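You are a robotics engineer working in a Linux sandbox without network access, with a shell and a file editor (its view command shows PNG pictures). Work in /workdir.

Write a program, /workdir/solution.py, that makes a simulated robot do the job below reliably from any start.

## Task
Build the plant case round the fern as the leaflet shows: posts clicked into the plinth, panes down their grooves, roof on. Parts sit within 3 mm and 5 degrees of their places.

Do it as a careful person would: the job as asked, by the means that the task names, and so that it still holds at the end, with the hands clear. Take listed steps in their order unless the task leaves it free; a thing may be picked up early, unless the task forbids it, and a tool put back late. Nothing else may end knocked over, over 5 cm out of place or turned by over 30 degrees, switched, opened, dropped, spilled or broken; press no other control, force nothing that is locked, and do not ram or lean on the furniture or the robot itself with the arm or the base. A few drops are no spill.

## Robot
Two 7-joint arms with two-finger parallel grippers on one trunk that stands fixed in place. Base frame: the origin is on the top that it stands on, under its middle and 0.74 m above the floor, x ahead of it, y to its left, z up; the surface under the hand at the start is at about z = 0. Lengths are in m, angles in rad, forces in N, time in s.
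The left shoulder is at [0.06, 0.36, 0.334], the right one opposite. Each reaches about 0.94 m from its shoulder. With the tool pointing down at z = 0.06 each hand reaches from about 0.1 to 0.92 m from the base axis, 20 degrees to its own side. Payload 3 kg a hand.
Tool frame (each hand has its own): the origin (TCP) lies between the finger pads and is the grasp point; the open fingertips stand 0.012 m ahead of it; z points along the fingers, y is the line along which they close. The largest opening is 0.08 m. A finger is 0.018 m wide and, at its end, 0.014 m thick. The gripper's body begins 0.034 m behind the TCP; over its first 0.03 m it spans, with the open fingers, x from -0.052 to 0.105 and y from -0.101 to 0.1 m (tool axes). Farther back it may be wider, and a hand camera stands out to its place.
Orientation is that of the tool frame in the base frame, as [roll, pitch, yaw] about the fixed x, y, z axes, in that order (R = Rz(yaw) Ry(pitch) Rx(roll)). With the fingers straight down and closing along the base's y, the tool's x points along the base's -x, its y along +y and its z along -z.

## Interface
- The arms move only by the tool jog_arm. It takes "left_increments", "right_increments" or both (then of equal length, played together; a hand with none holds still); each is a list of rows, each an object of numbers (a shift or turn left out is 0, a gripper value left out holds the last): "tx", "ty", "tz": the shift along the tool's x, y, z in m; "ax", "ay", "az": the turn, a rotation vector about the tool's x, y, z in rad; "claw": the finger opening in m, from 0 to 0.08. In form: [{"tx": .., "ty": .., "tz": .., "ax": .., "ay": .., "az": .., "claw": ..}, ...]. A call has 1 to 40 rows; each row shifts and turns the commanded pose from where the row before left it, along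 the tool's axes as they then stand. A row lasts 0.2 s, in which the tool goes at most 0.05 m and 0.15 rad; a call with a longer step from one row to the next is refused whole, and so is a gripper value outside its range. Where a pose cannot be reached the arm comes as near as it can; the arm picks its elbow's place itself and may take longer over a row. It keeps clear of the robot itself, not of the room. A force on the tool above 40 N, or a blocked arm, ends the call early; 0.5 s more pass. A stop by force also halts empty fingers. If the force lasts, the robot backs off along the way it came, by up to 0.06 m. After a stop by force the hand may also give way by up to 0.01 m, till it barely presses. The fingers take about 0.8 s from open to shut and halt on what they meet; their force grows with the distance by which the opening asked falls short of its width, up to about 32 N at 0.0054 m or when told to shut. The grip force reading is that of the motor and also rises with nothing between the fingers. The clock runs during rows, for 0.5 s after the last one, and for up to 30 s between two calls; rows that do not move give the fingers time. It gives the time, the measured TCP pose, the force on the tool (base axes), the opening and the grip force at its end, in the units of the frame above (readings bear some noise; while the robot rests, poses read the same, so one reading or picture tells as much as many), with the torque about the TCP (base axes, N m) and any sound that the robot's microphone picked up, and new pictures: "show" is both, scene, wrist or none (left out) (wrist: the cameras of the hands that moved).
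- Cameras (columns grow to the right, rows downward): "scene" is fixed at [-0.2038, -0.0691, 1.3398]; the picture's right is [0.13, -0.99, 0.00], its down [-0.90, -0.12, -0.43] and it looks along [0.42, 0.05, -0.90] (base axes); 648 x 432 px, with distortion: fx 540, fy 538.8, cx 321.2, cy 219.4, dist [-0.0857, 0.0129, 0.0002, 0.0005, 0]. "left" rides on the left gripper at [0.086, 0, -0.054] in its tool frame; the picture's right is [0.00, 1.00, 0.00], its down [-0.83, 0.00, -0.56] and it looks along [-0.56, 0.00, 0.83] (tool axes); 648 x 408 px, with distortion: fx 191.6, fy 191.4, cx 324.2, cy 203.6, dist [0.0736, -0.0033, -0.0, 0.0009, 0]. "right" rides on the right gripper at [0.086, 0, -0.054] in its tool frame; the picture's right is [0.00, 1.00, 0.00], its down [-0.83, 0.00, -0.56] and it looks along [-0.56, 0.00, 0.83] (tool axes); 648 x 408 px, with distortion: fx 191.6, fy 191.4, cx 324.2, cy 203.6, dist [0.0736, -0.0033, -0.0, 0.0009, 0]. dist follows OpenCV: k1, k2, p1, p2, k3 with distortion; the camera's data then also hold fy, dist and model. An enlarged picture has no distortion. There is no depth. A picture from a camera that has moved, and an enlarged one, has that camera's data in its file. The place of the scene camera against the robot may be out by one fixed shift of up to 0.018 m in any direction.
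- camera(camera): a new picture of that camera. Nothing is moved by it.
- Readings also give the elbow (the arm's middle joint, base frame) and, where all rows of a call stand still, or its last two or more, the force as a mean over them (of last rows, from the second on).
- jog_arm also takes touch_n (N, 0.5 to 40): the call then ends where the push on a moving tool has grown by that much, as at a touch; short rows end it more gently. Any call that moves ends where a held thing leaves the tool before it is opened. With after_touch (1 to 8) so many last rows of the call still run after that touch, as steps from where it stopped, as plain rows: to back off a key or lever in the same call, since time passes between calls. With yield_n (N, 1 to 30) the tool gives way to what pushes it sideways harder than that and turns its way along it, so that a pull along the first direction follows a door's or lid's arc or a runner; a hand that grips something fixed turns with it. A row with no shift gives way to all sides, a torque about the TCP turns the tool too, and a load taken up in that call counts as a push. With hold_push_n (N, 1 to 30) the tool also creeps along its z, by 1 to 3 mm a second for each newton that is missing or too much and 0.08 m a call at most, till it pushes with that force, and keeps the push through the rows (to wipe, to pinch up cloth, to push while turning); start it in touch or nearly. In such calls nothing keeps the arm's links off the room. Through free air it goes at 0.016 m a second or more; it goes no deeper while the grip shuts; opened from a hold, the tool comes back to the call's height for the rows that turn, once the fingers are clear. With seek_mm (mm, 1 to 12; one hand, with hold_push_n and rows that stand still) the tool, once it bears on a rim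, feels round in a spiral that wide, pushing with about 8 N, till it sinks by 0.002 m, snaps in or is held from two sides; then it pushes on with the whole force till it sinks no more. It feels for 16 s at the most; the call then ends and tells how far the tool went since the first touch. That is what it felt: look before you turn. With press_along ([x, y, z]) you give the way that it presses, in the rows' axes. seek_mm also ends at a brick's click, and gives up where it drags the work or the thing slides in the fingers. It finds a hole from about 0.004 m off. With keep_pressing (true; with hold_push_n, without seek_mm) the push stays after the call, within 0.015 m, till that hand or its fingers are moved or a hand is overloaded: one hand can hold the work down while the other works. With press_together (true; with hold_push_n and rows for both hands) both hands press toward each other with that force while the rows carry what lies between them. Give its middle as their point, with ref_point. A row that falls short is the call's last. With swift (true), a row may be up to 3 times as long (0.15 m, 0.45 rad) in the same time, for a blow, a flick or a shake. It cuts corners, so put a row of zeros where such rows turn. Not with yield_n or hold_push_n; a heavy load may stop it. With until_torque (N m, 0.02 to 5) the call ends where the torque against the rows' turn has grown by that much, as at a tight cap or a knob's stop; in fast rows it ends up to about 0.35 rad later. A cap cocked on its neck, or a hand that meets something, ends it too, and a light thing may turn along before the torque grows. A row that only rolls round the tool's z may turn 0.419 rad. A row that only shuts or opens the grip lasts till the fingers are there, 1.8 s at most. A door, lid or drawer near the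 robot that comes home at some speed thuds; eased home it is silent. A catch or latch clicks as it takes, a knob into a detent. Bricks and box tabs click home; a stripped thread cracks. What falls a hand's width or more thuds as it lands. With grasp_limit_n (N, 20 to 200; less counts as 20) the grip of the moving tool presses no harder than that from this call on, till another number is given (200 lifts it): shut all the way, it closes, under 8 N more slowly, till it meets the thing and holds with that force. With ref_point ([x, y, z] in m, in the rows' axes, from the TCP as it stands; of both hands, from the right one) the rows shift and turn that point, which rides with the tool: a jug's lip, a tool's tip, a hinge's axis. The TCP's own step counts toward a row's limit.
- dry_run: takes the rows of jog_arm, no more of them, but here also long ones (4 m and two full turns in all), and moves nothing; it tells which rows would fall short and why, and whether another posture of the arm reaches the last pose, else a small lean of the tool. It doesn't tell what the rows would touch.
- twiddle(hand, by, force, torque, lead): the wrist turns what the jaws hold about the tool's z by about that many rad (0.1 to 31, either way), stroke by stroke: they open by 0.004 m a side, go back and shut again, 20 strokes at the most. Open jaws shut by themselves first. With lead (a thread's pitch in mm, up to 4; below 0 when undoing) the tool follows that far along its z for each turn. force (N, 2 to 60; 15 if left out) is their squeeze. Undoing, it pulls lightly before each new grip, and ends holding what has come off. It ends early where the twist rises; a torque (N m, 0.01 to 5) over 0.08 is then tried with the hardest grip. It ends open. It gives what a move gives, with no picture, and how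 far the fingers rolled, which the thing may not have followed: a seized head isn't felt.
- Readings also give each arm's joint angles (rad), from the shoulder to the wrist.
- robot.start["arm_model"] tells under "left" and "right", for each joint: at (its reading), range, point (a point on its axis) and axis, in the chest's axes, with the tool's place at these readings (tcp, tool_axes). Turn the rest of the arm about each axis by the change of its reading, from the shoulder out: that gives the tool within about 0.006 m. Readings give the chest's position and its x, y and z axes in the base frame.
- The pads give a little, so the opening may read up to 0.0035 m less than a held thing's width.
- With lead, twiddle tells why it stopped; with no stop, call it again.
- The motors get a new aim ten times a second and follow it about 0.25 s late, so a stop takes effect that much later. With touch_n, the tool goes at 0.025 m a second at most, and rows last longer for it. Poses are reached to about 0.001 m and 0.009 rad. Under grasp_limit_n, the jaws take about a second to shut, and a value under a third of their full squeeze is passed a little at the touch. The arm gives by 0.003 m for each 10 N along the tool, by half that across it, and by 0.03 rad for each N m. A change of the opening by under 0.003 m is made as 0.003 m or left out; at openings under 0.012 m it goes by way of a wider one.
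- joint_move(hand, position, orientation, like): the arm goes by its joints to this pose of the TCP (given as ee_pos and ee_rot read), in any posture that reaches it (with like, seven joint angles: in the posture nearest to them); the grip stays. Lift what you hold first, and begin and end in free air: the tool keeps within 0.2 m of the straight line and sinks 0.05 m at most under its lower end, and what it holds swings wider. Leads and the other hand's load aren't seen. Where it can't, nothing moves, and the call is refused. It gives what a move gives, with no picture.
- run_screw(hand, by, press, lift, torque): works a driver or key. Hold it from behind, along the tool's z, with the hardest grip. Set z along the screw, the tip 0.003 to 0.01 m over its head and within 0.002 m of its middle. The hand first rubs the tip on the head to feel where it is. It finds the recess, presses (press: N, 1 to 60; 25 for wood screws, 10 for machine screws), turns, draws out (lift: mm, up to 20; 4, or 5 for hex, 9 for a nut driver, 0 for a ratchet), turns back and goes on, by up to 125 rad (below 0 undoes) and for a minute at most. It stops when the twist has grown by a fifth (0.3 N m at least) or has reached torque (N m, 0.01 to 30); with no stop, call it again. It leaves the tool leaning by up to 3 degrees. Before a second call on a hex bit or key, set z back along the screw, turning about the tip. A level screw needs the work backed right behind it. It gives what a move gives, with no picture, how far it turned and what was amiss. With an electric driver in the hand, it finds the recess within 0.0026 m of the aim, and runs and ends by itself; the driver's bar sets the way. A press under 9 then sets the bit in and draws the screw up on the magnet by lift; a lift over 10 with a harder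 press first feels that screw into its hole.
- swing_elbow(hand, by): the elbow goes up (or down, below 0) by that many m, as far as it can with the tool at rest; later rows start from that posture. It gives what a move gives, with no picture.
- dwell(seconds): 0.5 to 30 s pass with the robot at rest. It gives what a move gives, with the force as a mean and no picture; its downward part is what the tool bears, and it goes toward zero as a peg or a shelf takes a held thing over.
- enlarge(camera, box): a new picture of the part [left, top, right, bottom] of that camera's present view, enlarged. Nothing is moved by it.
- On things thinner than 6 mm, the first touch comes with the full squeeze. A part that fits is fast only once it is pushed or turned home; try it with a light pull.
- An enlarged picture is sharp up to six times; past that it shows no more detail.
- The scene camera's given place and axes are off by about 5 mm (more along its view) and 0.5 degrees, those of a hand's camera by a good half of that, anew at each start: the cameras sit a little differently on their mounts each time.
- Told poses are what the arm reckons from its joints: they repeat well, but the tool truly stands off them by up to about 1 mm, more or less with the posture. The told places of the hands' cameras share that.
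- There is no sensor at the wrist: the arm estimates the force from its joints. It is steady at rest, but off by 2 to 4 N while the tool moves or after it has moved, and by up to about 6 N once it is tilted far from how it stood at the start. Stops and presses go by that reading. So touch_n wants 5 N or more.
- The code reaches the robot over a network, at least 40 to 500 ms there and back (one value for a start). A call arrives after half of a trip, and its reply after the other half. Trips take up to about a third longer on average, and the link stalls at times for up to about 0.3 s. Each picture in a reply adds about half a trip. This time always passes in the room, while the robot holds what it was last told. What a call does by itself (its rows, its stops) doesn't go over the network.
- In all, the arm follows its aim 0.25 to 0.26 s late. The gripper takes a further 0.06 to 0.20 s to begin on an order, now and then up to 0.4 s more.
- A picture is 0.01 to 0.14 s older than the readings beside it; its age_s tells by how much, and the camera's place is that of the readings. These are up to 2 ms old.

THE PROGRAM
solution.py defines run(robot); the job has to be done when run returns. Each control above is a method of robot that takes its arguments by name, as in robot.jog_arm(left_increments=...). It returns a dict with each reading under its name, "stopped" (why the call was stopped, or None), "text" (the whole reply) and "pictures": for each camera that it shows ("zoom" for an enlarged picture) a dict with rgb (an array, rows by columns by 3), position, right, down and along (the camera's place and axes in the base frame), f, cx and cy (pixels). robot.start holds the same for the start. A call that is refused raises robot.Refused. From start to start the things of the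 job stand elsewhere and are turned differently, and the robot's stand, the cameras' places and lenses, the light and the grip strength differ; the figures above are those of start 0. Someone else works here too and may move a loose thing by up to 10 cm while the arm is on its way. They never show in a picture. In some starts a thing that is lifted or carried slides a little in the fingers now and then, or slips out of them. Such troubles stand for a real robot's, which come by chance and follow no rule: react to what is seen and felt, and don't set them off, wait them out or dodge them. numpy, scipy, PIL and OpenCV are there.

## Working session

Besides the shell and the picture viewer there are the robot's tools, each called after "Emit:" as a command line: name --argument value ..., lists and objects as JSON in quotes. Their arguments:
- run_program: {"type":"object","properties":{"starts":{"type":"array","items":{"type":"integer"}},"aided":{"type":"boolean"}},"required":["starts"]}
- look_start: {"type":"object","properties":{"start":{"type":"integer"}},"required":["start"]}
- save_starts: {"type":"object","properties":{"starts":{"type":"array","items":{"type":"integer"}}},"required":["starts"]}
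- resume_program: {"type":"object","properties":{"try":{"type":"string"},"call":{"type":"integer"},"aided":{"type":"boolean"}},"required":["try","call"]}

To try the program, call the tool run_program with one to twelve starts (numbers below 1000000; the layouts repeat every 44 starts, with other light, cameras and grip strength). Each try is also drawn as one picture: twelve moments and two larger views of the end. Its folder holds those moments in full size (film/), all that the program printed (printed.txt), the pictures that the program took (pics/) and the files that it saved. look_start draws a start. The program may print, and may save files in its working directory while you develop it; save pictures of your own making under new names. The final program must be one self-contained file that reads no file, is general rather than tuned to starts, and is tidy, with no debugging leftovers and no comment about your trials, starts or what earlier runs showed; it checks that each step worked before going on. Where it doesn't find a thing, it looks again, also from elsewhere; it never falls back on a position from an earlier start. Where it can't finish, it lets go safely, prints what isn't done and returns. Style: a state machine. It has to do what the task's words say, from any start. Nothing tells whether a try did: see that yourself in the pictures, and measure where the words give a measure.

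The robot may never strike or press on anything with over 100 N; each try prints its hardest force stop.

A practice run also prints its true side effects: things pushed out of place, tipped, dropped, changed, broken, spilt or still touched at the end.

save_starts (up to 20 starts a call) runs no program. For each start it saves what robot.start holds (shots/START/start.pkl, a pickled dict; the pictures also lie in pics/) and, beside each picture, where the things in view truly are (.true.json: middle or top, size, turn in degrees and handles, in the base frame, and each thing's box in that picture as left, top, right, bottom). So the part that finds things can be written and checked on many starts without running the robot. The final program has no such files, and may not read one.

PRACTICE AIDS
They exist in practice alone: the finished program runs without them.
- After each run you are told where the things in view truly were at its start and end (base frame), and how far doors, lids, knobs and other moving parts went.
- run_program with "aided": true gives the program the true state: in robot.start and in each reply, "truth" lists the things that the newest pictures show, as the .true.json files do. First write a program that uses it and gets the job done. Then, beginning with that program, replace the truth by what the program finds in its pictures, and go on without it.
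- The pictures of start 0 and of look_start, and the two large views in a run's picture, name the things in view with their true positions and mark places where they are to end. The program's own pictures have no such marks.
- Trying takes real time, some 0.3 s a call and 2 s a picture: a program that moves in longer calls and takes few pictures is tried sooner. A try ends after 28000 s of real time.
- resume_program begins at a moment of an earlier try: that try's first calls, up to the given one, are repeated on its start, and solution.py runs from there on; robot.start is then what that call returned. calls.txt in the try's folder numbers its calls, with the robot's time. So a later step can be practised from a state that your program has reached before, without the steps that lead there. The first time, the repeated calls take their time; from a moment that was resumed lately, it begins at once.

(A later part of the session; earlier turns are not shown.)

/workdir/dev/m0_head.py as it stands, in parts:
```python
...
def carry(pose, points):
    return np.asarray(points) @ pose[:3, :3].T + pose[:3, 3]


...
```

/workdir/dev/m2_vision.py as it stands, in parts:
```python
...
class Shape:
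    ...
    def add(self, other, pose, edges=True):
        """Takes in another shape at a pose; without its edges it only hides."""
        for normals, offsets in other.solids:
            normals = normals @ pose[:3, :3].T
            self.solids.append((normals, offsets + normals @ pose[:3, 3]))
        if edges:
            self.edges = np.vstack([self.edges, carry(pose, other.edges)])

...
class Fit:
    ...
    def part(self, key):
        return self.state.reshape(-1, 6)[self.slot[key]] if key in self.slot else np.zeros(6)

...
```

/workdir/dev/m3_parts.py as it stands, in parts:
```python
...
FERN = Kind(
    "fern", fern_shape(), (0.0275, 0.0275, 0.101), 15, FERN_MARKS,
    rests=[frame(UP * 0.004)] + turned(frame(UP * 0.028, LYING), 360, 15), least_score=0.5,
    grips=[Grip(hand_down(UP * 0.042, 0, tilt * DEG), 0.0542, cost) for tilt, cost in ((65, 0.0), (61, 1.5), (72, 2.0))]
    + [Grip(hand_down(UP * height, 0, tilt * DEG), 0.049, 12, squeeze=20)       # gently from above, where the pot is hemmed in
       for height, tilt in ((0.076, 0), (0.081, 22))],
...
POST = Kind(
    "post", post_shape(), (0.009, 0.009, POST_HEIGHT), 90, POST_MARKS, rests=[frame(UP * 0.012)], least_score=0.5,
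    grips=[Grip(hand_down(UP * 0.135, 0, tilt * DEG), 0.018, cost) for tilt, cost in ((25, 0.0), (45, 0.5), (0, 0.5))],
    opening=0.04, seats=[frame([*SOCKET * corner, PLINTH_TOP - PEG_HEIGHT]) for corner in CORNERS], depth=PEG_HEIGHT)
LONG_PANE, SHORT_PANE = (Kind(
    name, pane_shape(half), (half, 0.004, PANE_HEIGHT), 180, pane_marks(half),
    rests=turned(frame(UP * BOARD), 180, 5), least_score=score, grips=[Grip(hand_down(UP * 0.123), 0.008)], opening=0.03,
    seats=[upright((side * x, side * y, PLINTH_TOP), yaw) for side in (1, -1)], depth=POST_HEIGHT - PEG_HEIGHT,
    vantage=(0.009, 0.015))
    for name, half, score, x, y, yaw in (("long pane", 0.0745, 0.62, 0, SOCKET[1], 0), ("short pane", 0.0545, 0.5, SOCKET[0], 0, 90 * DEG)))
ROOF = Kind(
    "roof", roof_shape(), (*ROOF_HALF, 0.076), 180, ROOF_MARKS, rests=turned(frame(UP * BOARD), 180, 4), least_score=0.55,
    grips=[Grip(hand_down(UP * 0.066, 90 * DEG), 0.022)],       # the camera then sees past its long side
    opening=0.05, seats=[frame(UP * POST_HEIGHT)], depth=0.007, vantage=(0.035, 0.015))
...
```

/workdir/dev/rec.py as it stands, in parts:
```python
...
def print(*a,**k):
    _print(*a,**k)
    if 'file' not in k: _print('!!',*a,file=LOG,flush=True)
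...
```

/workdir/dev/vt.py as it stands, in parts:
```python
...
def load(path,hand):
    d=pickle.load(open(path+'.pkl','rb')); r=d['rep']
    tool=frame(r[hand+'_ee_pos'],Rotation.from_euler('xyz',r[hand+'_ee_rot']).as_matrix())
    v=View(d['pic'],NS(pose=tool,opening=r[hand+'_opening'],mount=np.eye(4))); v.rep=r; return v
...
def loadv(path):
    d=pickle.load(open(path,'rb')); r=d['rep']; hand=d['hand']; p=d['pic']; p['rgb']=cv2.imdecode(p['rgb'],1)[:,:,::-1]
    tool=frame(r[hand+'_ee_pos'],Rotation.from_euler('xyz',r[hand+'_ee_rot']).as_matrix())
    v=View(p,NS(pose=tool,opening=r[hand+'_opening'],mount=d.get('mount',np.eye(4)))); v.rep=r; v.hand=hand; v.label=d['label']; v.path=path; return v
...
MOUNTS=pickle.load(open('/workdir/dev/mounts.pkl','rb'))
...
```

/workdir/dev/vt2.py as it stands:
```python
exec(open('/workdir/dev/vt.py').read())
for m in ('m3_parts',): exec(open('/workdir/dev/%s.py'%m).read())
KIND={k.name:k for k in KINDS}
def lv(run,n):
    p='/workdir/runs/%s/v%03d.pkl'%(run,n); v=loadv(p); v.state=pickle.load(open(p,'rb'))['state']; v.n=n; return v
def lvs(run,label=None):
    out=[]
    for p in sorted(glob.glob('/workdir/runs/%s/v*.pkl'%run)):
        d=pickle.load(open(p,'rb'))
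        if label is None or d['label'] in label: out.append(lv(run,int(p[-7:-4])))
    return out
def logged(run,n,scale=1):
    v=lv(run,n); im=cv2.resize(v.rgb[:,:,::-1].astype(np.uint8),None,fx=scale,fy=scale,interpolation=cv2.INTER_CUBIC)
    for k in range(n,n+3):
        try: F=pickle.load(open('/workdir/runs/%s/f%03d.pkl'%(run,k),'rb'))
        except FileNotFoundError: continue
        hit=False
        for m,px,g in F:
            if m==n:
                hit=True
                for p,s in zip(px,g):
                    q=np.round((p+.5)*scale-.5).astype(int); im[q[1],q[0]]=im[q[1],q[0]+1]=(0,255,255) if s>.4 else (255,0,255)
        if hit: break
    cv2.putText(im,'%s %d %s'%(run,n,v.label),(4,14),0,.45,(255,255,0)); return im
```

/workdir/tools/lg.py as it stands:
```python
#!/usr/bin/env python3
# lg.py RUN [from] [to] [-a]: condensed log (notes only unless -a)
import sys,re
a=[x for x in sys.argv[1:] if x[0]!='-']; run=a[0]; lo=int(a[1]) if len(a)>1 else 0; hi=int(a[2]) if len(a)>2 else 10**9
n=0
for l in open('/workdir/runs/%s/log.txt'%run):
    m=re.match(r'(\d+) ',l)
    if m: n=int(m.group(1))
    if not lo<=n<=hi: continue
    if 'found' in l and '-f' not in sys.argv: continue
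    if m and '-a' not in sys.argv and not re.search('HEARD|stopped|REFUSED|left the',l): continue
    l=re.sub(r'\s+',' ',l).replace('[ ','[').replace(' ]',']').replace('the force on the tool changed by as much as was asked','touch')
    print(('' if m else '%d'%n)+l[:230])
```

View /workdir/start0/pics/000_scene.png

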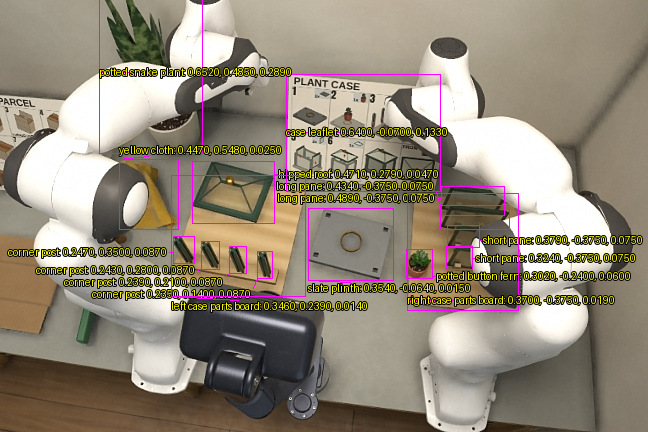

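```bash
cd /workdir; cat dev/vt.py; ls runs/020_start24 | head -30; ls runs/020_start24/film; python3 tools/lg.py 020_start16 | head -150 | cut -c1-200
```

```text
import pickle,time,sys,json
from types import SimpleNamespace as NS
for m in ('m0_head','m1_motion','m2_vision','m2b_find'): exec(open('/workdir/dev/%s.py'%m).read())
np.set_printoptions(precision=2,suppress=True,linewidth=170)
def load(path,hand):
    d=pickle.load(open(path+'.pkl','rb')); r=d['rep']
    tool=frame(r[hand+'_ee_pos'],Rotation.from_euler('xyz',r[hand+'_ee_rot']).as_matrix())
    v=View(d['pic'],NS(pose=tool,opening=r[hand+'_opening'],mount=np.eye(4))); v.rep=r; return v
def overlay(fit,view,scale=1):
    im=cv2.resize(view.rgb[:,:,::-1].astype(np.uint8),None,fx=scale,fy=scale,interpolation=cv2.INTER_CUBIC)
    for t in fit.last:
        if t.view is view:
            way,sure=t.match(np.zeros(len(fit.state)),3); g=sure*np.exp(-(way/t.sigma)**2/4)
            for p,s in zip(t.pixels,g):
                q=np.round((p+.5)*scale-.5).astype(int); im[q[1],q[0]]=im[q[1],q[0]+1]=(0,255,255) if s>.4 else (255,0,255)
    return im
def show(ims,cols=2,out='/workdir/view/m1.png'):
    h=max(i.shape[0] for i in ims); w=max(i.shape[1] for i in ims); rows=(len(ims)+cols-1)//cols
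    M=np.zeros((rows*h,cols*w,3),np.uint8)
    for k,i in enumerate(ims): M[k//cols*h:k//cols*h+i.shape[0],k%cols*w:k%cols*w+i.shape[1]]=i
    cv2.imwrite(out,M)
def pp(p): return '%s rot %s'%(p[:3,3]*1000,Rotation.from_matrix(p[:3,:3]).as_euler('xyz',degrees=True))
STAND=lambda s,a: np.array([s,s,0,0,0,a])
import glob
def loadv(path):
    d=pickle.load(open(path,'rb')); r=d['rep']; hand=d['hand']; p=d['pic']; p['rgb']=cv2.imdecode(p['rgb'],1)[:,:,::-1]
    tool=frame(r[hand+'_ee_pos'],Rotation.from_euler('xyz',r[hand+'_ee_rot']).as_matrix())
    v=View(p,NS(pose=tool,opening=r[hand+'_opening'],mount=d.get('mount',np.eye(4)))); v.rep=r; v.hand=hand; v.label=d['label']; v.path=path; return v
def loadrun(run): return [loadv(p) for p in sorted(glob.glob('/workdir/runs/%s/v*.pkl'%run))]
def things(views):
    th={}
    for v in views:
        for t in v.rep.get('truth',[]): th.setdefault(t['name'],{})[tuple(np.round(t['centre'],2))]=t
    return {k:list(x.values()) for k,x in th.items()}
def tpose(t,z=None): return upright([*t['centre'][:2],t['foot_top_z'][0] if z is None else z],t['yaw']*DEG)
def tune(params,objective,step=0.0004,sweeps=2,names=None):
    for s in range(sweeps):
        for k in (names or params):
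            c=params[k]; r=[]
            for d in (-step,0,step):
                params[k]=c+d; r.append(objective(params))
            den=r[0]-2*r[1]+r[2]
            d=np.clip(0.5*(r[0]-r[2])/den,-2,2) if den<0 else 2*np.sign(r[2]-r[0])
            params[k]=c+d*step; print(k,'%.2f'%(params[k]*1000),'(%.1f %.1f %.1f)'%tuple(r),end=' | ',flush=True)
        print()
MOUNTS=pickle.load(open('/workdir/dev/mounts.pkl','rb'))

def loadcal(run):
    V=loadrun(run)
    for v in V: v.arm.mount=MOUNTS[run,v.hand]
    return V
calls.txt
f035.pkl
f037.pkl
f044.pkl
f046.pkl
f053.pkl
f059.pkl
f066.pkl
f070.pkl
f077.pkl
f080.pkl
f105.pkl
f112.pkl
f116.pkl
f122.pkl
f126.pkl
f134.pkl
f138.pkl
f161.pkl
f169.pkl
f173.pkl
f177.pkl
f185.pkl
film
film.png
log.txt
pics
printed.txt
s031.pkl
s053.pkl
00_0s.png
01_18s.png
02_33s.png
03_61s.png
04_79s.png
05_100s.png
06_112s.png
07_138s.png
08_169s.png
09_204s.png
10_228s.png
11_266s.png
22 # calibrated right <case [313.6 -48.7 0.1] rot [-0.13 0.04 175.55] sup 0.68/111> [-1.1 0.4 1.8] rot [0.02 0.08 0.04] 
22 truth slate plinth [0.313, -0.048, 0.015] yaw -4.0 tilt 0 mine-true [0.6 -0.8 0.1] yaw 175.6 tilt 0.1 
31 # calibrated left <case [313.5 -47.6 0.2] rot [-0.11 0.05 175.84] sup 0.70/105> [-0.6 -0.3 3.2] rot [0.02 -0.03 0.] 
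31 truth slate plinth [0.313, -0.048, 0.015] yaw -4.0 tilt 0 mine-true [0.5 0.4 0.2] yaw 175.8 tilt 0.1 
31 # plan fern left 4.1901 [0. 0. 42.] rot [180. -65. 180.] 
34 # sight <fern [292.1 -203.3 22.9] rot [0. -73.19 -87.95] sup 0.81/0> 
34 truth potted button fern [0.29, -0.155, 0.037] yaw 2.0 tilt 73 mine-true [0.4 -0. 0.5] yaw -88.0 tilt 73.2 
36 # sight <fern [292.3 -203. 22.3] rot [0.24 -72.86 -87.95] sup 0.79/0> 
36 truth potted button fern [0.29, -0.155, 0.037] yaw 2.0 tilt 73 mine-true [0.4 0.2 0.2] yaw -87.9 tilt 72.9 
43 # both <case [313.8 -47.8 0.6] rot [-0.12 0.03 175.87] sup 0.60/9> <fern held [-38.1 -0. 17.6] rot [180. 64.99 180.] sup 0.02/1> 
43 truth slate plinth [0.313, -0.048, 0.015] yaw -4.0 tilt 0 mine-true [0.7 0.2 0.6] yaw 175.9 tilt 0.1 
43 truth potted button fern [0.314, -0.048, 0.11] yaw 99.0 tilt 0 mine-true [-0.4 0.1 -0.3] yaw 11.1 tilt 0.1 
45 # both <case [313.5 -47.8 0.5] rot [-0.11 0.04 175.79] sup 0.63/12> <fern held [-38.1 -0. 17.6] rot [180. 64.99 180.] sup 0.00/0> 
45 truth slate plinth [0.313, -0.048, 0.015] yaw -4.0 tilt 0 mine-true [0.5 0.2 0.5] yaw 175.8 tilt 0.1 
45 truth potted button fern [0.315, -0.048, 0.088] yaw 99.0 tilt 0 mine-true [-0.7 0.2 -1.2] yaw 11.0 tilt 0.1 
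47 lower jog left t 84.3 [0.3139, -0.0482, 0.0632] [3.138, -1.136, -2.948] F [-1.5, -2.8, 1.9] o 0.0543 {'touch_n': 6, 'e': '0.4 -0.3 3.9'} stopped in row 5 (left hand): touch 
47 # lowered -0.0013 
51 # check <case [313.3 -47.8 0.3] rot [-0.12 0.07 175.78] sup 0.63/38> <fern [314.5 -47.9 22.] rot [0.18 0.05 10.91] sup 0.73/52> [1.1 -0.3 -0.3] rot [0.08 0.14 -0.] 
51 truth slate plinth [0.313, -0.048, 0.015] yaw -4.0 tilt 0 mine-true [0.3 0.2 0.3] yaw 175.8 tilt 0.1 
51 truth potted button fern [0.314, -0.048, 0.073] yaw 99.0 tilt 0 mine-true [0.5 -0.1 -0.5] yaw 10.9 tilt 0.2 
51 # plan post left 0.8782 [0. 0. 135.] rot [180. -25. 180.] 
55 # sight <post [251.8 138.9 11.8] rot [0.09 0.43 -86.13] sup 0.65/0> 
55 truth corner post [0.251, 0.138, 0.087] yaw -86.0 tilt 0 mine-true [0.7 0.3 -0.2] yaw -86.1 tilt 0.4 
63 # both <case [313.5 -47.1 -0.2] rot [-0.18 0.02 175.83] sup 0.59/31> <post held [-57.6 0.3 121.9] rot [-179.78 25.1 -179.62] sup 0.61/37> 
63 truth slate plinth [0.313, -0.048, 0.015] yaw -4.0 tilt 0 mine-true [0.5 0.8 -0.2] yaw 175.8 tilt 0.2 
63 truth corner post [0.388, -0.115, 0.128] yaw -4.0 tilt 1 mine-true [1.4 0.9 -0.8] yaw -4.8 tilt 0.4 
67 # both <case [313.4 -47.2 0.3] rot [-0.22 0.04 175.76] sup 0.58/30> <post held [-57.5 0.1 122.2] rot [-179.81 24.99 -179.54] sup 0.60/37> 
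67 truth slate plinth [0.313, -0.048, 0.015] yaw -4.0 tilt 0 mine-true [0.4 0.8 0.3] yaw 175.8 tilt 0.2 
67 truth corner post [0.388, -0.114, 0.104] yaw -4.0 tilt 0 mine-true [1.1 1.1 -1.2] yaw -4.4 tilt 0.4 
70 lower jog left t 114.5 [0.3876, -0.1134, 0.1428] [3.138, -0.433, 3.079] F [-0.7, -0.2, 0.9] o 0.0179 {'touch_n': 6, 'e': '0.0 0.0 6.3'} stopped in row 7 (left hand): touch 
70 # lowered 0.0006 
71 click jog left t 116.4 [0.3895, -0.1136, 0.1416] [3.142, -0.433, 3.077] F [3.6, 0.0, -1.2] o 0.0179 {'touch_n': 18, 'e': '1.9 -0.2 14.8'} stopped in row 6 (left hand): touch HEARD snap 
75 # check <case [313.5 -47.3 -0.] rot [-0.25 0.02 175.77] sup 0.59/30> <post [388.9 -113.3 7.] rot [0.16 0.27 -3.96] sup 0.66/58> [0. -0.2 0.3] rot [-0.09 0.28 0.27] 
75 truth slate plinth [0.313, -0.048, 0.015] yaw -4.0 tilt 0 mine-true [0.5 0.7 -0.] yaw 175.8 tilt 0.2 
75 truth corner post [0.388, -0.114, 0.082] yaw -4.0 tilt 0 mine-true [1.2 0.5 -0.] yaw -4.0 tilt 0.3 
75 # plan post right 1.2942 [0. 0. 135.] rot [180. -25. 180.] 
82 # sight <post [247.3 207.1 11.9] rot [-0.01 0.29 -86.45] sup 0.61/0> 
82 truth corner post [0.247, 0.208, 0.087] yaw -86.0 tilt 0 mine-true [0.4 -1.2 -0.1] yaw -86.5 tilt 0.3 
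90 # both <case [313.6 -48. 0.1] rot [-0.29 0.04 175.39] sup 0.54/60> <post held [-56.6 -0.2 122.9] rot [179.93 24.83 -179.56] sup 0.56/43> 
90 truth slate plinth [0.313, -0.048, 0.015] yaw -4.0 tilt 0 mine-true [0.6 -0.1 0.1] yaw 175.4 tilt 0.3 
90 truth corner post [0.398, 0.007, 0.127] yaw 176.0 tilt 0 mine-true [0.5 -1.2 -0.3] yaw 175.6 tilt 0.4 
93 # both <case [313.6 -47.9 0.2] rot [-0.32 0.12 175.43] sup 0.52/66> <post held [-56.2 0.3 124.] rot [-179.88 24.54 -179.32] sup 0.52/43> 
93 truth slate plinth [0.313, -0.048, 0.015] yaw -4.0 tilt 0 mine-true [0.6 0. 0.2] yaw 175.4 tilt 0.3 
93 truth corner post [0.398, 0.006, 0.104] yaw 176.0 tilt 0 mine-true [-0.2 -1.1 -1.1] yaw 175.5 tilt 0.5 
95 lower jog right t 153.9 [0.3969, 0.0052, 0.1435] [-3.14, -0.434, -0.07] F [0.0, 0.6, -0.9] o 0.0179 {'touch_n': 6, 'e': '-0.1 -0.2 4.3'} stopped in row 7 (right hand): touch 
95 # lowered -0.0003 
96 click jog right t 155.6 [0.3971, 0.0058, 0.1432] [3.138, -0.434, -0.068] F [0.2, -0.3, 1.9] o 0.0179 {'touch_n': 18, 'e': '0.1 0.4 15.7'} stopped in row 5 (right hand): touch 
97 click jog right t 157.6 [0.3966, 0.0058, 0.142] [-3.141, -0.437, -0.07] F [-0.3, -2.5, -3.7] o 0.0179 {'touch_n': 26, 'e': '-0.4 0.4 14.8'} stopped in row 7 (right hand): touch HEARD snap 
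101 # check <case [313.3 -48.3 0.] rot [-0.4 0.09 175.65] sup 0.52/70> <post [397. 5.5 7.9] rot [-0.17 -0.27 175.64] sup 0.59/55> [0.6 0. 0.4] rot [0.23 -0.36 -0.01] 
101 truth slate plinth [0.313, -0.048, 0.015] yaw -4.0 tilt 0 mine-true [0.2 -0.4 0.] yaw 175.6 tilt 0.4 
101 truth corner post [0.397, 0.006, 0.082] yaw 176.0 tilt 0 mine-true [0.3 -0.8 0.9] yaw 175.6 tilt 0.3 
101 # plan post right 1.2794 [0. 0. 135.] rot [180. -25. 180.] 
104 # sight <post [242.7 277.1 13.] rot [0.02 0.07 -86.02] sup 0.62/0> 
104 truth corner post [0.242, 0.277, 0.087] yaw -86.0 tilt 0 mine-true [0.7 -0. 1.] yaw -86.0 tilt 0.1 
111 # both <case [313.1 -48.7 -0.5] rot [-0.31 0.14 175.58] sup 0.54/50> <post held [-57.1 0.3 124.1] rot [179.97 24.59 -179.6] sup 0.53/32> 
111 truth slate plinth [0.313, -0.048, 0.015] yaw -4.0 tilt 0 mine-true [0. -0.7 -0.5] yaw 175.6 tilt 0.3 
111 truth corner post [0.238, 0.017, 0.126] yaw 176.0 tilt 0 mine-true [-0.6 -0.5 -0.4] yaw 175.2 tilt 0.7 
115 # both <case [313.2 -48.8 -0.4] rot [-0.28 0.12 175.49] sup 0.52/53> <post held [-57.3 0.2 124.6] rot [179.94 24.52 -179.55] sup 0.49/32> 
115 truth slate plinth [0.313, -0.048, 0.015] yaw -4.0 tilt 0 mine-true [0.2 -0.8 -0.4] yaw 175.5 tilt 0.3 
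115 truth corner post [0.238, 0.017, 0.104] yaw 176.0 tilt 1 mine-true [-0.2 -0.6 -1.8] yaw 175.6 tilt 0.4 
117 lower jog right t 184.4 [0.237, 0.0171, 0.1432] [-3.14, -0.431, -0.07] F [-3.2, 2.1, -6.6] o 0.0179 {'touch_n': 6, 'e': '-1.4 0.0 3.8'} stopped in row 7 (right hand): touch HEARD snap 
117 # lowered -0.0007 
118 click jog right t 185.9 [0.237, 0.0172, 0.1431] [3.142, -0.429, -0.07] F [-4.9, -1.1, -0.1] o 0.0179 {'touch_n': 18, 'e': '-1.4 0.1 15.9'} stopped in row 4 (right hand): touch 
122 # check <case [313. -48.5 0.4] rot [-0.27 0.07 175.53] sup 0.55/53> <post [238.2 17.2 8.] rot [-0.26 0.17 175.63] sup 0.57/54> [-0.3 0.3 0.3] rot [0.01 0.1 0.1] 
122 truth slate plinth [0.313, -0.048, 0.015] yaw -4.0 tilt 0 mine-true [-0. -0.5 0.4] yaw 175.5 tilt 0.3 
122 truth corner post [0.237, 0.017, 0.082] yaw 176.0 tilt 0 mine-true [1. -0.1 0.9] yaw 175.6 tilt 0.3 
122 # plan post left 1.2812 [0. 0. 135.] rot [180. -45. 180.] 
128 # sight <post [238.5 347.9 12.5] rot [0.15 -0.52 3.66] sup 0.69/0> 
128 truth corner post [0.237, 0.347, 0.087] yaw -86.0 tilt 0 mine-true [0.8 0.7 0.5] yaw 3.7 tilt 0.5 
136 # both <case [313.3 -47.7 0.9] rot [-0.16 -0.02 175.79] sup 0.66/48> <post held [-95.5 0.7 96.3] rot [-179.57 44.71 -179.64] sup 0.64/43> 
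136 truth slate plinth [0.313, -0.048, 0.015] yaw -4.0 tilt 0 mine-true [0.3 0.2 0.9] yaw 175.8 tilt 0.2 
136 truth corner post [0.227, -0.103, 0.127] yaw -94.0 tilt 1 mine-true [1.2 0.8 0.] yaw -4.7 tilt 0.6 
140 # both <case [313.3 -47.7 0.9] rot [-0.07 -0.04 175.8] sup 0.65/54> <post held [-95.3 0.5 96.4] rot [-179.63 44.66 -179.68] sup 0.65/42> 
140 truth slate plinth [0.313, -0.048, 0.015] yaw -4.0 tilt 0 mine-true [0.3 0.3 0.9] yaw 175.8 tilt 0.1 
140 truth corner post [0.228, -0.103, 0.103] yaw -94.0 tilt 1 mine-true [0.8 0.9 0.6] yaw -4.3 tilt 0.4 
142 lower jog left t 218.1 [0.2298, -0.1023, 0.1447] [-3.135, -0.782, 3.068] F [0.4, -0.6, 1.9] o 0.0179 {'touch_n': 6, 'e': '0.4 0.3 6.0'} stopped in row 7 (left hand): touch 
142 # lowered 0.0012 
143 click jog left t 219.7 [0.2294, -0.1025, 0.1433] [-3.136, -0.782, 3.07] F [0.5, 0.1, -3.1] o 0.0179 {'touch_n': 18, 'e': '-0.0 0.1 14.6'} stopped in row 5 (left hand): touch HEARD snap 
147 # check <case [313.3 -48. 0.7] rot [-0.04 -0.05 176.06] sup 0.64/53> <post [229.3 -102.4 8.] rot [0.15 0.04 -4.01] sup 0.60/52> [-0.1 0. 0.2] rot [0.11 -0.01 -0.07] 
147 truth slate plinth [0.313, -0.049, 0.015] yaw -4.0 tilt 0 mine-true [0.3 0.9 0.7] yaw 176.1 tilt 0.1 
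147 truth corner post [0.229, -0.103, 0.082] yaw -94.0 tilt 0 mine-true [0.3 0.4 1.] yaw -4.0 tilt 0.2 
147 # plan long pane right 3.0465 [0. 0. 123.] rot [180. 0. 180.] 
155 # sight <long pane [490.5 -375.8 9.4] rot [-1.44 -0.29 89.66] sup 0.63/0> 
155 truth long pane [0.488, -0.375, 0.075] yaw -90.0 tilt 1 mine-true [0.8 -1.1 -0.1] yaw 89.7 tilt 1.5 
163 # both <case [313.4 -48.8 0.9] rot [-0.16 0.13 175.84] sup 0.52/86> <long pane held [2.4 -0.3 122.4] rot [179.74 -0.9 -179.34] sup 0.54/25> 
163 truth slate plinth [0.313, -0.049, 0.015] yaw -4.0 tilt 0 mine-true [0.4 0.2 0.9] yaw 175.8 tilt 0.2 
163 truth long pane [0.318, 0.011, 0.252] yaw -4.0 tilt 1 mine-true [1.3 -0.3 1.2] yaw 175.1 tilt 0.9 
167 # both <case [313.7 -48.9 0.6] rot [-0.11 0.17 175.7] sup 0.51/95> <long pane held [1.6 0.2 122.6] rot [179.87 -0.47 -179.34] sup 0.45/23> 
167 truth slate plinth [0.313, -0.049, 0.015] yaw -4.0 tilt 0 mine-true [0.7 0.1 0.6] yaw 175.7 tilt 0.2 
167 truth long pane [0.306, 0.012, 0.237] yaw -3.0 tilt 1 mine-true [1.7 -0.5 1.5] yaw 176.1 tilt 0.5 
171 # both <case [313.4 -48.9 0.5] rot [-0.09 0.17 175.75] sup 0.50/92> <long pane held [1.4 0.3 122.8] rot [179.92 -0.52 -179.64] sup 0.40/23> 
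171 truth slate plinth [0.313, -0.049, 0.015] yaw -4.0 tilt 0 mine-true [0.4 0.1 0.5] yaw 175.7 tilt 0.2 
171 truth long pane [0.307, 0.012, 0.237] yaw -4.0 tilt 0 mine-true [1.1 -0.7 0.9] yaw 175.8 tilt 0.3 
173 lower jog right t 259.7 [0.3171, 0.012, 0.188] [3.14, 0.004, -0.067] F [0.0, -0.5, -0.9] o 0.0081 {'touch_n': 6, 'e': '0.2 0.5 47.7'} stopped in row 27 (right hand): touch 
173 # lowered 0.0426 
176 # both <case [313.5 -48.8 0.9] rot [-0.13 0.14 175.77] sup 0.51/87> <long pane held [3.4 -0.3 123.4] rot [179.65 -1.44 -179.69] sup 0.50/25> 
176 truth slate plinth [0.313, -0.049, 0.015] yaw -4.0 tilt 0 mine-true [0.5 0.1 0.9] yaw 175.8 tilt 0.2 
176 truth long pane [0.316, 0.011, 0.24] yaw -4.0 tilt 0 mine-true [2.3 -0.5 0.6] yaw 175.9 tilt 1.2 
180 # both <case [313.4 -48.9 0.6] rot [-0.09 0.16 175.7] sup 0.49/94> <long pane held [1.4 0.5 123.5] rot [179.9 -0.58 -179.5] sup 0.41/23> 
180 truth slate plinth [0.313, -0.049, 0.015] yaw -4.0 tilt 0 mine-true [0.3 0.1 0.6] yaw 175.7 tilt 0.2 
180 truth long pane [0.306, 0.012, 0.238] yaw -4.0 tilt 1 mine-true [1.3 -0.8 0.3] yaw 175.7 tilt 0.6 
184 # both <case [313.6 -48.8 0.5] rot [-0.09 0.19 175.76] sup 0.50/92> <long pane held [1.4 0. 123.5] rot [179.8 -0.3 -179.63] sup 0.43/24> 
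184 truth slate plinth [0.313, -0.049, 0.015] yaw -4.0 tilt 0 mine-true [0.6 0.1 0.5] yaw 175.8 tilt 0.2 
184 truth long pane [0.308, 0.012, 0.237] yaw -4.0 tilt 0 mine-true [1. -0.2 0.6] yaw 175.8 tilt 0.1 
186 lower jog right t 276.6 [0.3173, 0.0117, 0.1568] [3.14, 0.009, -0.068] F [-1.1, -0.5, -3.0] o 0.0081 {'touch_n': 6, 'e': '-0.1 0.5 15.5'} stopped in row 35 (right hand): touch 
186 # lowered 0.0107 
189 # both <case [313.6 -48.6 0.8] rot [-0.12 0.16 175.7] sup 0.51/87> <long pane held [4.7 -0.2 123.6] rot [179.62 -1.97 -179.56] sup 0.49/25> 
189 truth slate plinth [0.313, -0.049, 0.015] yaw -4.0 tilt 0 mine-true [0.5 0.3 0.8] yaw 175.7 tilt 0.2 
189 truth long pane [0.316, 0.011, 0.242] yaw -4.0 tilt 0 mine-true [2.2 -0.2 -1.2] yaw 175.8 tilt 1.5 
193 # both <case [313.3 -48.7 0.8] rot [-0.08 0.18 175.72] sup 0.51/94> <long pane held [1.2 0.5 123.4] rot [179.94 -0.74 -179.65] sup 0.43/23> 
193 truth slate plinth [0.313, -0.049, 0.015] yaw -4.0 tilt 0 mine-true [0.2 0.3 0.8] yaw 175.7 tilt 0.2 
193 truth long pane [0.305, 0.012, 0.239] yaw -4.0 tilt 1 mine-true [1.2 -0.5 0.7] yaw 175.9 tilt 0.9 
197 # both <case [313.6 -48.8 0.6] rot [-0.06 0.19 175.74] sup 0.50/94> <long pane held [2. -0. 123.6] rot [179.71 -0.83 -179.58] sup 0.39/23> 
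197 truth slate plinth [0.313, -0.049, 0.015] yaw -4.0 tilt 0 mine-true [0.6 0.1 0.6] yaw 175.7 tilt 0.2 
197 truth long pane [0.307, 0.012, 0.238] yaw -4.0 tilt 0 mine-true [1.6 -0.4 0.6] yaw 175.8 tilt 0.3 
199 lower jog right t 289.5 [0.3169, 0.0103, 0.2475] [3.14, 0.007, -0.066] F [-0.4, 0.6, -0.8] o 0.0081 {'touch_n': 6, 'e': '-0.6 0.1 106.8'} stopped in row 12 (right hand): touch 
199 # lowered 0.1013 
202 # both <case [313.5 -48.7 1.] rot [-0.15 0.15 175.78] sup 0.51/85> <long pane held [4.9 -0.6 124.] rot [179.48 -2.13 -179.64] sup 0.50/26> 
202 truth slate plinth [0.313, -0.049, 0.015] yaw -4.0 tilt 0 mine-true [0.5 0.3 1.] yaw 175.8 tilt 0.2 
202 truth long pane [0.315, 0.01, 0.24] yaw -4.0 tilt 0 mine-true [2.9 -0.3 0.4] yaw 175.9 tilt 1.6 
206 # both <case [313.6 -48.5 0.7] rot [-0.13 0.17 175.74] sup 0.49/93> <long pane held [1.6 -0. 123.6] rot [179.77 -0.79 -179.63] sup 0.42/23> 
206 truth slate plinth [0.313, -0.049, 0.015] yaw -4.0 tilt 0 mine-true [0.5 0.4 0.7] yaw 175.7 tilt 0.2 
206 truth long pane [0.305, 0.012, 0.239] yaw -4.0 tilt 1 mine-true [0.9 -0.5 -0.2] yaw 175.3 tilt 1.1 
210 # both <case [313.4 -48.8 0.7] rot [-0.14 0.17 175.74] sup 0.50/95> <long pane held [1.6 0.4 123.3] rot [179.91 -0.79 -179.56] sup 0.42/23> 
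210 truth slate plinth [0.313, -0.049, 0.015] yaw -4.0 tilt 0 mine-true [0.3 0.2 0.7] yaw 175.7 tilt 0.2 
210 truth long pane [0.307, 0.013, 0.237] yaw -4.0 tilt 0 mine-true [0.7 -1. 1.1] yaw 175.8 tilt 0.1 
212 lower jog right t 306.4 [0.3187, 0.0118, 0.1457] [3.138, 0.016, -0.068] F [-0.5, -1.3, 0.7] o 0.0081 {'touch_n': 6, 'e': '-0.0 -0.6 4.3'} stopped in row 37 (right hand): touch 
212 # lowered -0.0004 
216 # check <case [313.7 -48.7 0.9] rot [-0.2 0.1 175.81] sup 0.61/154> <long pane [319. 12.2 23.4] rot [-0.52 0.1 175.72] sup 0.58/31> [-0.9 -1.2 0.3] rot [-0.32 -0. -0.08] 
216 truth slate plinth [0.313, -0.049, 0.015] yaw -4.0 tilt 0 mine-true [0.6 0.2 0.9] yaw 175.8 tilt 0.2 
216 truth long pane [0.318, 0.012, 0.088] yaw -4.0 tilt 0 mine-true [0.8 -0.4 0.9] yaw 175.7 tilt 0.5 
216 # plan long pane right 2.1740 [0. 0. 123.] rot [180. 0. 180.] 
222 # sight <long pane [435.9 -375.6 9.3] rot [-1.53 -0.39 89.66] sup 0.62/0> 
222 truth long pane [0.433, -0.375, 0.075] yaw -90.0 tilt 1 mine-true [1.1 -1. -0.2] yaw 89.7 tilt 1.6 
230 # both <case [314. -49. 1.3] rot [-0.1 0.14 175.86] sup 0.58/89> <long pane held [2.8 -0.3 122.5] rot [179.59 -0.99 -179.19] sup 0.50/27> 
230 truth slate plinth [0.313, -0.049, 0.015] yaw -4.0 tilt 0 mine-true [1. -0. 1.3] yaw 175.9 tilt 0.2 
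230 truth long pane [0.308, -0.109, 0.252] yaw -4.0 tilt 0 mine-true [2.7 -0. 1.1] yaw 174.9 tilt 1.3 
234 # both <case [314.1 -49.2 1.] rot [-0.05 0.17 175.87] sup 0.54/90> <long pane held [2.8 -0.1 123.2] rot [179.7 -1.34 -179.62] sup 0.37/24> 
234 truth slate plinth [0.313, -0.049, 0.015] yaw -4.0 tilt 0 mine-true [1.1 -0.2 1.] yaw 175.9 tilt 0.2 
234 truth long pane [0.298, -0.109, 0.237] yaw -3.0 tilt 1 mine-true [2.7 0. 0.5] yaw 176.4 tilt 0.4 
237 lower jog right t 337.4 [0.3101, -0.1087, 0.2607] [3.14, 0.016, -0.064] F [-0.7, 1.2, -2.0] o 0.0081 {'touch_n': 6, 'e': '0.9 0.2 119.2'} stopped in row 9 (right hand): touch 
237 # lowered 0.1145 
240 # both <case [314.2 -49.2 0.8] rot [-0.06 0.17 175.85] sup 0.57/89> <long pane held [5.4 -0.5 124.3] rot [179.36 -2.6 -179.58] sup 0.44/26> 
240 truth slate plinth [0.313, -0.049, 0.015] yaw -4.0 tilt 0 mine-true [1.1 -0.2 0.8] yaw 175.8 tilt 0.2 
240 truth long pane [0.307, -0.109, 0.241] yaw -4.0 tilt 0 mine-true [3.3 -0.9 -0.1] yaw 175.9 tilt 1.3 
244 # both <case [314.1 -49.1 0.7] rot [-0.01 0.17 175.83] sup 0.52/90> <long pane held [3.8 -0.2 124.2] rot [179.55 -2. -179.65] sup 0.40/24> 
244 truth slate plinth [0.313, -0.049, 0.015] yaw -4.0 tilt 0 mine-true [1.1 -0.1 0.7] yaw 175.8 tilt 0.2 
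244 truth long pane [0.298, -0.108, 0.239] yaw -4.0 tilt 2 mine-true [2. -0.8 -0.7] yaw 175.9 tilt 0.5 
247 lower jog right t 352.3 [0.31, -0.1092, 0.146] [3.138, 0.031, -0.07] F [-1.3, -1.1, 1.4] o 0.0081 {'touch_n': 6, 'e': '0.3 -0.9 3.8'} stopped in row 37 (right hand): touch 
247 # lowered -0.0009 
```

```bash
cd /workdir; python3 tools/lg.py 020_start24 -a | grep -n "left the tool" ; python3 tools/lg.py 020_start24 80 100 -a | cut -c1-260; echo; python3 tools/lg.py 020_start28 104 125 -a | cut -c1-220; cat runs/020_start24/printed.txt | tail -20
```

```text
120:85 carry_over joi right t 139.9 [0.3571, 0.2098, 0.2923] [-3.1, -0.63, 1.031] F [0.2, 0.1, 1.2] o 0.0 {'e': '-101.9 71.3 -120.9'} stopped (right hand): the held thing left the tool HEARD thud 
80 sight enlarge {'camera': 'right', 'box': [263, 194, 379, 267]} 
80 # sight <post [214. 249.2 11.7] rot [0.05 -0.47 -89.88] sup 0.54/0> 
80 truth corner post [0.215, 0.25, 0.087] yaw -90.0 tilt 0 mine-true [-1.1 -0.2 -0.3] yaw -89.9 tilt 0.5 
81 sight jog right t 132.1 [0.2139, 0.25, 0.2166] [3.14, -0.428, 1.574] F [2.0, 0.4, 0.4] o 0.04 {'touch_n': 10, 'e': '0.1 -0.3 -0.1'} 
82 take jog right t 135.5 [0.214, 0.2504, 0.1462] [3.14, -0.428, 1.574] F [2.2, 0.1, 1.4] o 0.04 {'touch_n': 8, 'e': '0.2 0.1 -0.5'} 
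83 take jog right t 136.5 [0.2141, 0.2504, 0.1461] [3.14, -0.428, 1.574] F [1.9, 0.2, 1.5] o 0.0179 {'e': '0.3 0.1 -0.6'} 
84 take jog right t 137.9 [0.2146, 0.2505, 0.1961] [3.14, -0.428, 1.574] F [1.5, 0.7, 0.5] o 0.0179 {'e': '0.8 0.2 -0.6'} 
85 carry_over joi right t 139.9 [0.3571, 0.2098, 0.2923] [-3.1, -0.63, 1.031] F [0.2, 0.1, 1.2] o 0.0 {'e': '-101.9 71.3 -120.9'} stopped (right hand): the held thing left the tool HEARD thud 
85!! carry_over: the right arm was stopped on its way 
86 recover jog right t 141.1 [0.3554, 0.2109, 0.2905] [-3.101, -0.628, 1.035] F [1.5, 3.1, 2.1] o 0.04 {'e': '-1.7 1.1 -1.8'} 
87 recover jog right t 142.2 [0.3548, 0.211, 0.3403] [-3.101, -0.628, 1.033] F [1.9, -1.1, 1.3] o 0.04 {'e': '-2.3 1.2 -1.5'} 
88 survey joi right t 145.0 [0.5489, -0.057, 0.5765] [-2.533, -0.176, -1.131] F [1.2, -0.2, 2.5] o 0.04 {'e': '0.5 -0.6 0.6'} 
89 survey joi right t 147.8 [0.3925, -0.3605, 0.7929] [-3.141, 0.644, -3.138] F [0.6, -1.2, 3.2] o 0.04 {'e': '-0.1 -0.6 0.3'} 
90 survey joi left t 150.0 [0.3276, 0.3234, 0.3296] [3.141, -0.384, 3.14] F [0.0, 0.0, 0.7] o 0.0741 {'e': '-0.4 -0.4 -1.0'} 
91 survey camera {'camera': 'left'} 
92 survey joi left t 152.3 [0.438, 0.2632, 0.3632] [-3.14, -0.667, 3.14] F [-1.2, -0.3, 1.9] o 0.0741 {'e': '0.5 -0.4 0.3'} 
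93 survey camera {'camera': 'left'} 
94 survey joi left t 153.9 [0.3367, 0.0505, 0.3499] [3.14, -0.26, -3.142] F [0.9, 1.1, 0.4] o 0.0741 {'e': '-0.2 -0.2 -0.0'} 
95 survey camera {'camera': 'left'} 
96 survey joi left t 156.0 [0.3921, 0.3608, 0.793] [3.142, 0.64, -3.14] F [-0.8, -1.1, -0.9] o 0.0741 {'e': '-0.2 0.8 0.4'} 
97 survey joi right t 158.1 [0.3691, -0.315, 0.3427] [-3.14, -0.386, -3.141] F [1.5, 0.8, -0.8] o 0.04 {'e': '0.2 0.2 -0.3'} 
98 survey camera {'camera': 'right'} 
99 survey joi right t 160.7 [0.4717, -0.2589, 0.3525] [-3.142, -0.662, 3.14] F [0.4, 0.3, -1.0] o 0.04 {'e': '0.4 -0.0 -0.2'} 
100 survey camera {'camera': 'right'} 

104 approach jog left t 161.1 [0.2667, 0.4348, 0.2168] [-3.14, -0.785, 3.141] F [1.3, 0.0, -0.5] o 0.04 {'e': '-0.3 -0.2 -0.2'} 
105 sight enlarge {'camera': 'left', 'box': [273, 232, 381, 300]} 
105 # sight <post [264.5 439.9 12.7] rot [-0.06 -0.03 -0.02] sup 0.65/0> 
105 truth corner post [0.265, 0.44, 0.087] yaw -90.0 tilt 0 mine-true [-0.6 -0. 0.7] yaw -0.0 tilt 0.1 
106 sight jog left t 162.7 [0.2645, 0.4402, 0.218] [-3.14, -0.785, 3.141] F [0.8, 0.1, -1.4] o 0.04 {'touch_n': 10, 'e': '0.1 0.2 0.3'} 
107 take jog left t 166.1 [0.2644, 0.4397, 0.1474] [-3.14, -0.785, 3.141] F [2.4, 0.4, -1.2] o 0.04 {'touch_n': 8, 'e': '0.0 -0.3 -0.3'} 
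108 take jog left t 167.3 [0.2644, 0.4398, 0.1474] [-3.14, -0.785, 3.141] F [2.6, 0.4, -1.2] o 0.018 {'e': '0.0 -0.2 -0.3'} 
109 take jog left t 168.9 [0.264, 0.44, 0.1974] [-3.14, -0.785, 3.141] F [1.3, 0.1, -2.2] o 0.0169 {'e': '-0.4 -0.0 -0.3'} 
110 carry_over joi left t 171.6 [0.4287, 0.024, 0.4191] [-2.803, -0.248, 2.752] F [0.2, -2.4, -2.6] o 0.0169 {'e': '-0.0 -0.5 0.5'} 
111 carry_over joi left t 173.1 [0.3176, -0.025, 0.1869] [-3.14, -0.78, -2.941] F [0.6, -0.7, -1.1] o 0.0169 {'e': '0.0 -0.2 -0.4'} 
112 line_up enlarge {'camera': 'left', 'box': [275, 173, 648, 408]} 
113 line_up enlarge {'camera': 'left', 'box': [272, 217, 380, 285]} 
113 # both <case [381.4 49.8 0.6] rot [-0.17 -0.22 11.86] sup 0.68/23> <post held [-100.2 -0.1 98.7] rot [-179.67 46.28 -179.59] sup 0.41/42> 
113 truth slate plinth [0.381, 0.049, 0.015] yaw -168.0 tilt 0 mine-true [0.3 0.9 0.6] yaw 11.9 tilt 0.3 
113 truth corner post [0.318, -0.025, 0.105] yaw -79.0 tilt 0 mine-true [-0.6 -0.3 16.3] yaw 11.3 tilt 1.6 
114 line_up jog left t 174.9 [0.3169, -0.0238, 0.1692] [-3.131, -0.808, -2.928] F [0.3, -1.0, 0.1] o 0.0169 {'e': '-0.2 0.2 0.1'} 
115 line_up jog left t 175.7 [0.3169, -0.0238, 0.1688] [-3.133, -0.808, -2.93] F [0.2, -1.2, -0.2] o 0.0169 {'e': '-0.3 -0.1 -0.3'} 
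116 line_up enlarge {'camera': 'left', 'box': [253, 159, 648, 408]} 
117 line_up enlarge {'camera': 'left', 'box': [272, 217, 380, 285]} 
117 # both <case [381.2 50. 0.6] rot [-0.16 -0.25 12.02] sup 0.64/20> <post held [-103.3 -0.8 99.5] rot [179.63 46.74 179.85] sup 0.46/37> 
117 truth slate plinth [0.381, 0.049, 0.015] yaw -168.0 tilt 0 mine-true [0.1 1. 0.6] yaw 12.0 tilt 0.3 
117 truth corner post [0.316, -0.025, 0.087] yaw -78.0 tilt 1 mine-true [-0. 0.1 13.4] yaw 12.6 tilt 0.7 
118 line_up jog left t 177.4 [0.3164, -0.0245, 0.1715] [3.14, -0.81, -2.93] F [1.5, -0.4, -0.8] o 0.0169 {'e': '0.2 0.2 -0.3'} 
119 line_up jog left t 178.2 [0.3164, -0.0245, 0.1714] [3.14, -0.81, -2.93] F [1.7, -0.6, -0.5] o 0.0169 {'e': '0.3 0.1 -0.4'} 
120 line_up enlarge {'camera': 'left', 'box': [262, 165, 648, 408]} 
121 line_up enlarge {'camera': 'left', 'box': [271, 218, 379, 286]} 
121 # both <case [381.2 49.9 0.8] rot [-0.16 -0.27 11.96] sup 0.64/20> <post held [-104.9 -0.9 102.7] rot [179.56 46.21 179.87] sup 0.50/37> 
121 truth slate plinth [0.381, 0.049, 0.015] yaw -168.0 tilt 0 mine-true [0.2 0.9 0.8] yaw 12.0 tilt 0.3 
121 truth corner post [0.316, -0.025, 0.089] yaw -78.0 tilt 1 mine-true [-1.3 -0.2 10.6] yaw 12.1 tilt 0.3 
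122 line_up jog left t 180.1 [0.316, -0.0246, 0.1752] [3.136, -0.803, -2.938] F [0.8, -1.1, -1.1] o 0.0169 {'e': '-0.2 0.3 -0.3'} 
123 line_up jog left t 180.9 [0.3162, -0.0245, 0.1752] [3.136, -0.803, -2.938] F [0.8, -1.2, -0.7] o 0.0169 {'e': '-0.1 0.4 -0.3'} 
124 line_up enlarge {'camera': 'left', 'box': [269, 169, 648, 408]} 
125 line_up enlarge {'camera': 'left', 'box': [271, 217, 379, 285]} 
125 # both <case [381.3 49.9 0.7] rot [-0.16 -0.34 11.85] sup 0.62/21> <post held [-107.9 -1.1 103.] rot [179.46 46.76 179.79] sup 0.52/37> 
125 truth slate plinth [0.381, 0.049, 0.015] yaw -168.0 tilt 0 mine-true [0.2 0.9 0.7] yaw 11.9 tilt 0.4 
125 truth corner post [0.316, -0.025, 0.093] yaw -79.0 tilt 0 mine-true [0.1 0.2 8.] yaw 11.6 tilt 0.8 
carry_over: the right arm was stopped on its way
sight: the hand met something before the post
approach: no post is to be seen
not done: post, long pane, long pane, short pane, short pane, roof
t 265.9 calls 185 cpu 41
```

```bash
cd /workdir; python3 - <<'E'
import json
for c in ['scene']:
    d=json.load(open(f'shots/0/pics/000_{c}.true.json'))
    seen=set()
    for t in d['things']:
        if t['name'] in seen: continue
        seen.add(t['name']); print(t)
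E
```

```text
{'name': 'slate plinth', 'centre': [0.354, -0.064, 0.015], 'size': [0.194, 0.154, 0.03], 'yaw': -98.0, 'tilt': 0, 'foot_top_z': [0.0, 0.03], 'box': [308, 208, 393, 280]}
{'name': 'potted button fern', 'centre': [0.302, -0.24, 0.06], 'size': [0.055, 0.055, 0.101], 'yaw': -35.0, 'tilt': 0, 'foot_top_z': [0.009, 0.11], 'box': [406, 249, 432, 278]}
{'name': 'long pane', 'centre': [0.489, -0.375, 0.075], 'size': [0.149, 0.008, 0.131], 'yaw': -90.0, 'tilt': 1, 'foot_top_z': [0.009, 0.14], 'box': [441, 186, 504, 215]}
{'name': 'short pane', 'centre': [0.324, -0.375, 0.075], 'size': [0.109, 0.008, 0.131], 'yaw': -90.0, 'tilt': 1, 'foot_top_z': [0.009, 0.14], 'box': [446, 246, 472, 269]}
{'name': 'hipped roof', 'centre': [0.471, 0.279, 0.047], 'size': [0.188, 0.148, 0.076], 'yaw': -99.0, 'tilt': 0, 'foot_top_z': [0.009, 0.085], 'handles': [[0.471, 0.279, 0.075]], 'box': [192, 161, 274, 223]}
{'name': 'corner post', 'centre': [0.247, 0.35, 0.087], 'size': [0.018, 0.018, 0.15], 'yaw': -93.0, 'tilt': 0, 'foot_top_z': [0.012, 0.162], 'box': [173, 236, 194, 263]}
{'name': 'case leaflet', 'centre': [0.64, -0.07, 0.133], 'size': [0.42, 0.193, 0.265], 'yaw': -90.0, 'tilt': 0, 'foot_top_z': [0.0, 0.265], 'box': [286, 74, 440, 191]}
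{'name': 'potted snake plant', 'centre': [0.652, 0.485, 0.289], 'size': [0.156, 0.171, 0.578], 'yaw': 90.0, 'tilt': 0, 'foot_top_z': [0.0, 0.578], 'box': [99, -7, 202, 153]}
{'name': 'right case parts board', 'centre': [0.37, -0.375, 0.019], 'size': [0.3, 0.32, 0.037], 'yaw': -90.0, 'tilt': 0, 'foot_top_z': [0.0, 0.037], 'box': [407, 193, 518, 310]}
{'name': 'left case parts board', 'centre': [0.346, 0.239, 0.014], 'size': [0.3, 0.32, 0.027], 'yaw': -93.0, 'tilt': 0, 'foot_top_z': [0.0, 0.027], 'box': [171, 175, 305, 296]}
{'name': 'yellow cloth', 'centre': [0.447, 0.548, 0.025], 'corners': [[0.334, 0.582, 0.009], [0.366, 0.416, 0.001], [0.522, 0.519, 0.001], [0.506, 0.627, 0.016]], 'top_z': 0.077, 'own_corners': [[0.515, 0.613, 0.001], [0.461, 0.528, 0.001], [0.366, 0.416, 0.001], [0.409, 0.641, 0.004]], 'lies_open': 0.25, 'box': [119, 159, 178, 229]}
```

```bash
cd /workdir
cat > dev/t_surv.py <<'E'
exec(open('/workdir/dev/vt2.py').read())
NM={'potted button fern':FERN,'corner post':POST,'hipped roof':ROOF,'long pane':LONG_PANE,'short pane':SHORT_PANE}
def surveys(run):
    """groups of survey views with final mounts"""
    ps=sorted(glob.glob('/workdir/runs/%s/v*.pkl'%run)); ds=[pickle.load(open(p,'rb')) for p in ps]
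    mounts={}
    for d in ds:
        if 'mount' in d: mounts[d['hand']]=d['mount']
    groups=[]; last=-99
    for p,d in zip(ps,ds):
        n=int(p[-7:-4])
        if d['label']=='survey' and d['pic'].get('dist') is not None and np.any(d['pic']['dist']):
            if n-last>8 or len(groups[-1])>=6: groups.append([])
            v=loadv(p); v.state=d.get('state'); v.n=n; v.arm.mount=mounts.get(v.hand,MOUNTS.get((run,v.hand),np.eye(4))); groups[-1].append(v); last=n
    return groups
def label(part,th):
    c=carry(part.pose,[0,0,part.kind.size[2]/2]); best=None
    for n,k in NM.items():
        for t in th.get(n,[]):
            d=np.linalg.norm(t['centre']-c)
            if k is part.kind and d<0.012: return 'TRUE d%.0f'%(d*1000)
            if d<0.08 and (best is None or d<best[0]): best=(d,n)
    return 'false'+(' near %s %.0f'%(best[1],best[0]*1000) if best else '')
E
python3 - <<'E'
exec(open('/workdir/dev/t_surv.py').read())
import os
for r in sorted(os.listdir('runs')):
    if r[:3]>='016':
        try: print(r,[[v.n for v in g] for g in surveys(r)])
        except Exception as e: print(r,'err',e)
E
```

```text
016_start0 [[5, 7, 9, 12, 14, 16], [64, 66, 68, 71, 73, 75], [106, 109, 111, 114, 116, 118]]
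016_start1 [[5, 7, 9, 12, 14, 16], [33, 35, 37, 40, 42, 44], [47, 49, 51, 54, 56, 58]]
016_start37 [[5, 7, 9, 12, 14, 16], [90, 92, 94, 97, 99, 101], [150, 153, 155, 158, 160, 162]]
017_start1 [[5, 7, 9, 12, 14, 16], [42, 44, 46, 49, 51, 53], [66, 68, 70, 73, 75, 77], [89, 91, 93, 96, 98, 100]]
017_start16 [[5, 7, 9, 12, 14, 16], [280, 282, 284], [299, 302, 304], [320, 323, 325]]
017_start37 [[5, 7, 9, 12, 14, 16], [299, 301, 303], [323, 326, 328]]
017_start41 [[5, 7, 9, 12, 14, 16], [49, 51, 53, 56, 58, 60], [75, 78, 80, 83, 85, 87], [102, 104, 106, 109, 111, 113]]
018_start1 []
019_start41 []
020_start0 [[5, 7, 9, 12, 14, 16], [35, 37, 39, 42, 44, 46], [51, 54, 56, 59, 61, 63]]
020_start1 [[5, 7, 9, 12, 14, 16], [308, 310, 312], [328, 330, 332]]
020_start16 [[5, 7, 9, 12, 14, 16]]
020_start20 [[5, 7, 9, 12, 14, 16], [363, 365, 367, 370, 373, 375]]
020_start24 [[5, 7, 9, 12, 14, 16], [91, 93, 95, 98, 100, 102], [145, 147, 149, 152, 154, 156]]
020_start28 [[5, 7, 9, 12, 14, 16], [301, 303, 305], [322, 325, 327]]
020_start33 [[5, 7, 9, 12, 14, 16], [44, 46, 48, 51, 53, 55], [68, 71, 73, 76, 78, 80]]
020_start37 [[5, 7, 9, 12, 14, 16], [313, 315, 317], [334, 337, 339]]
020_start4 [[5, 7, 9, 12, 14, 16], [46, 48, 50, 53, 55, 57], [63, 65, 67, 70, 72, 74]]
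020_start41 [[5, 7, 9, 12, 14, 16], [330, 332, 334], [348, 350, 352]]
```

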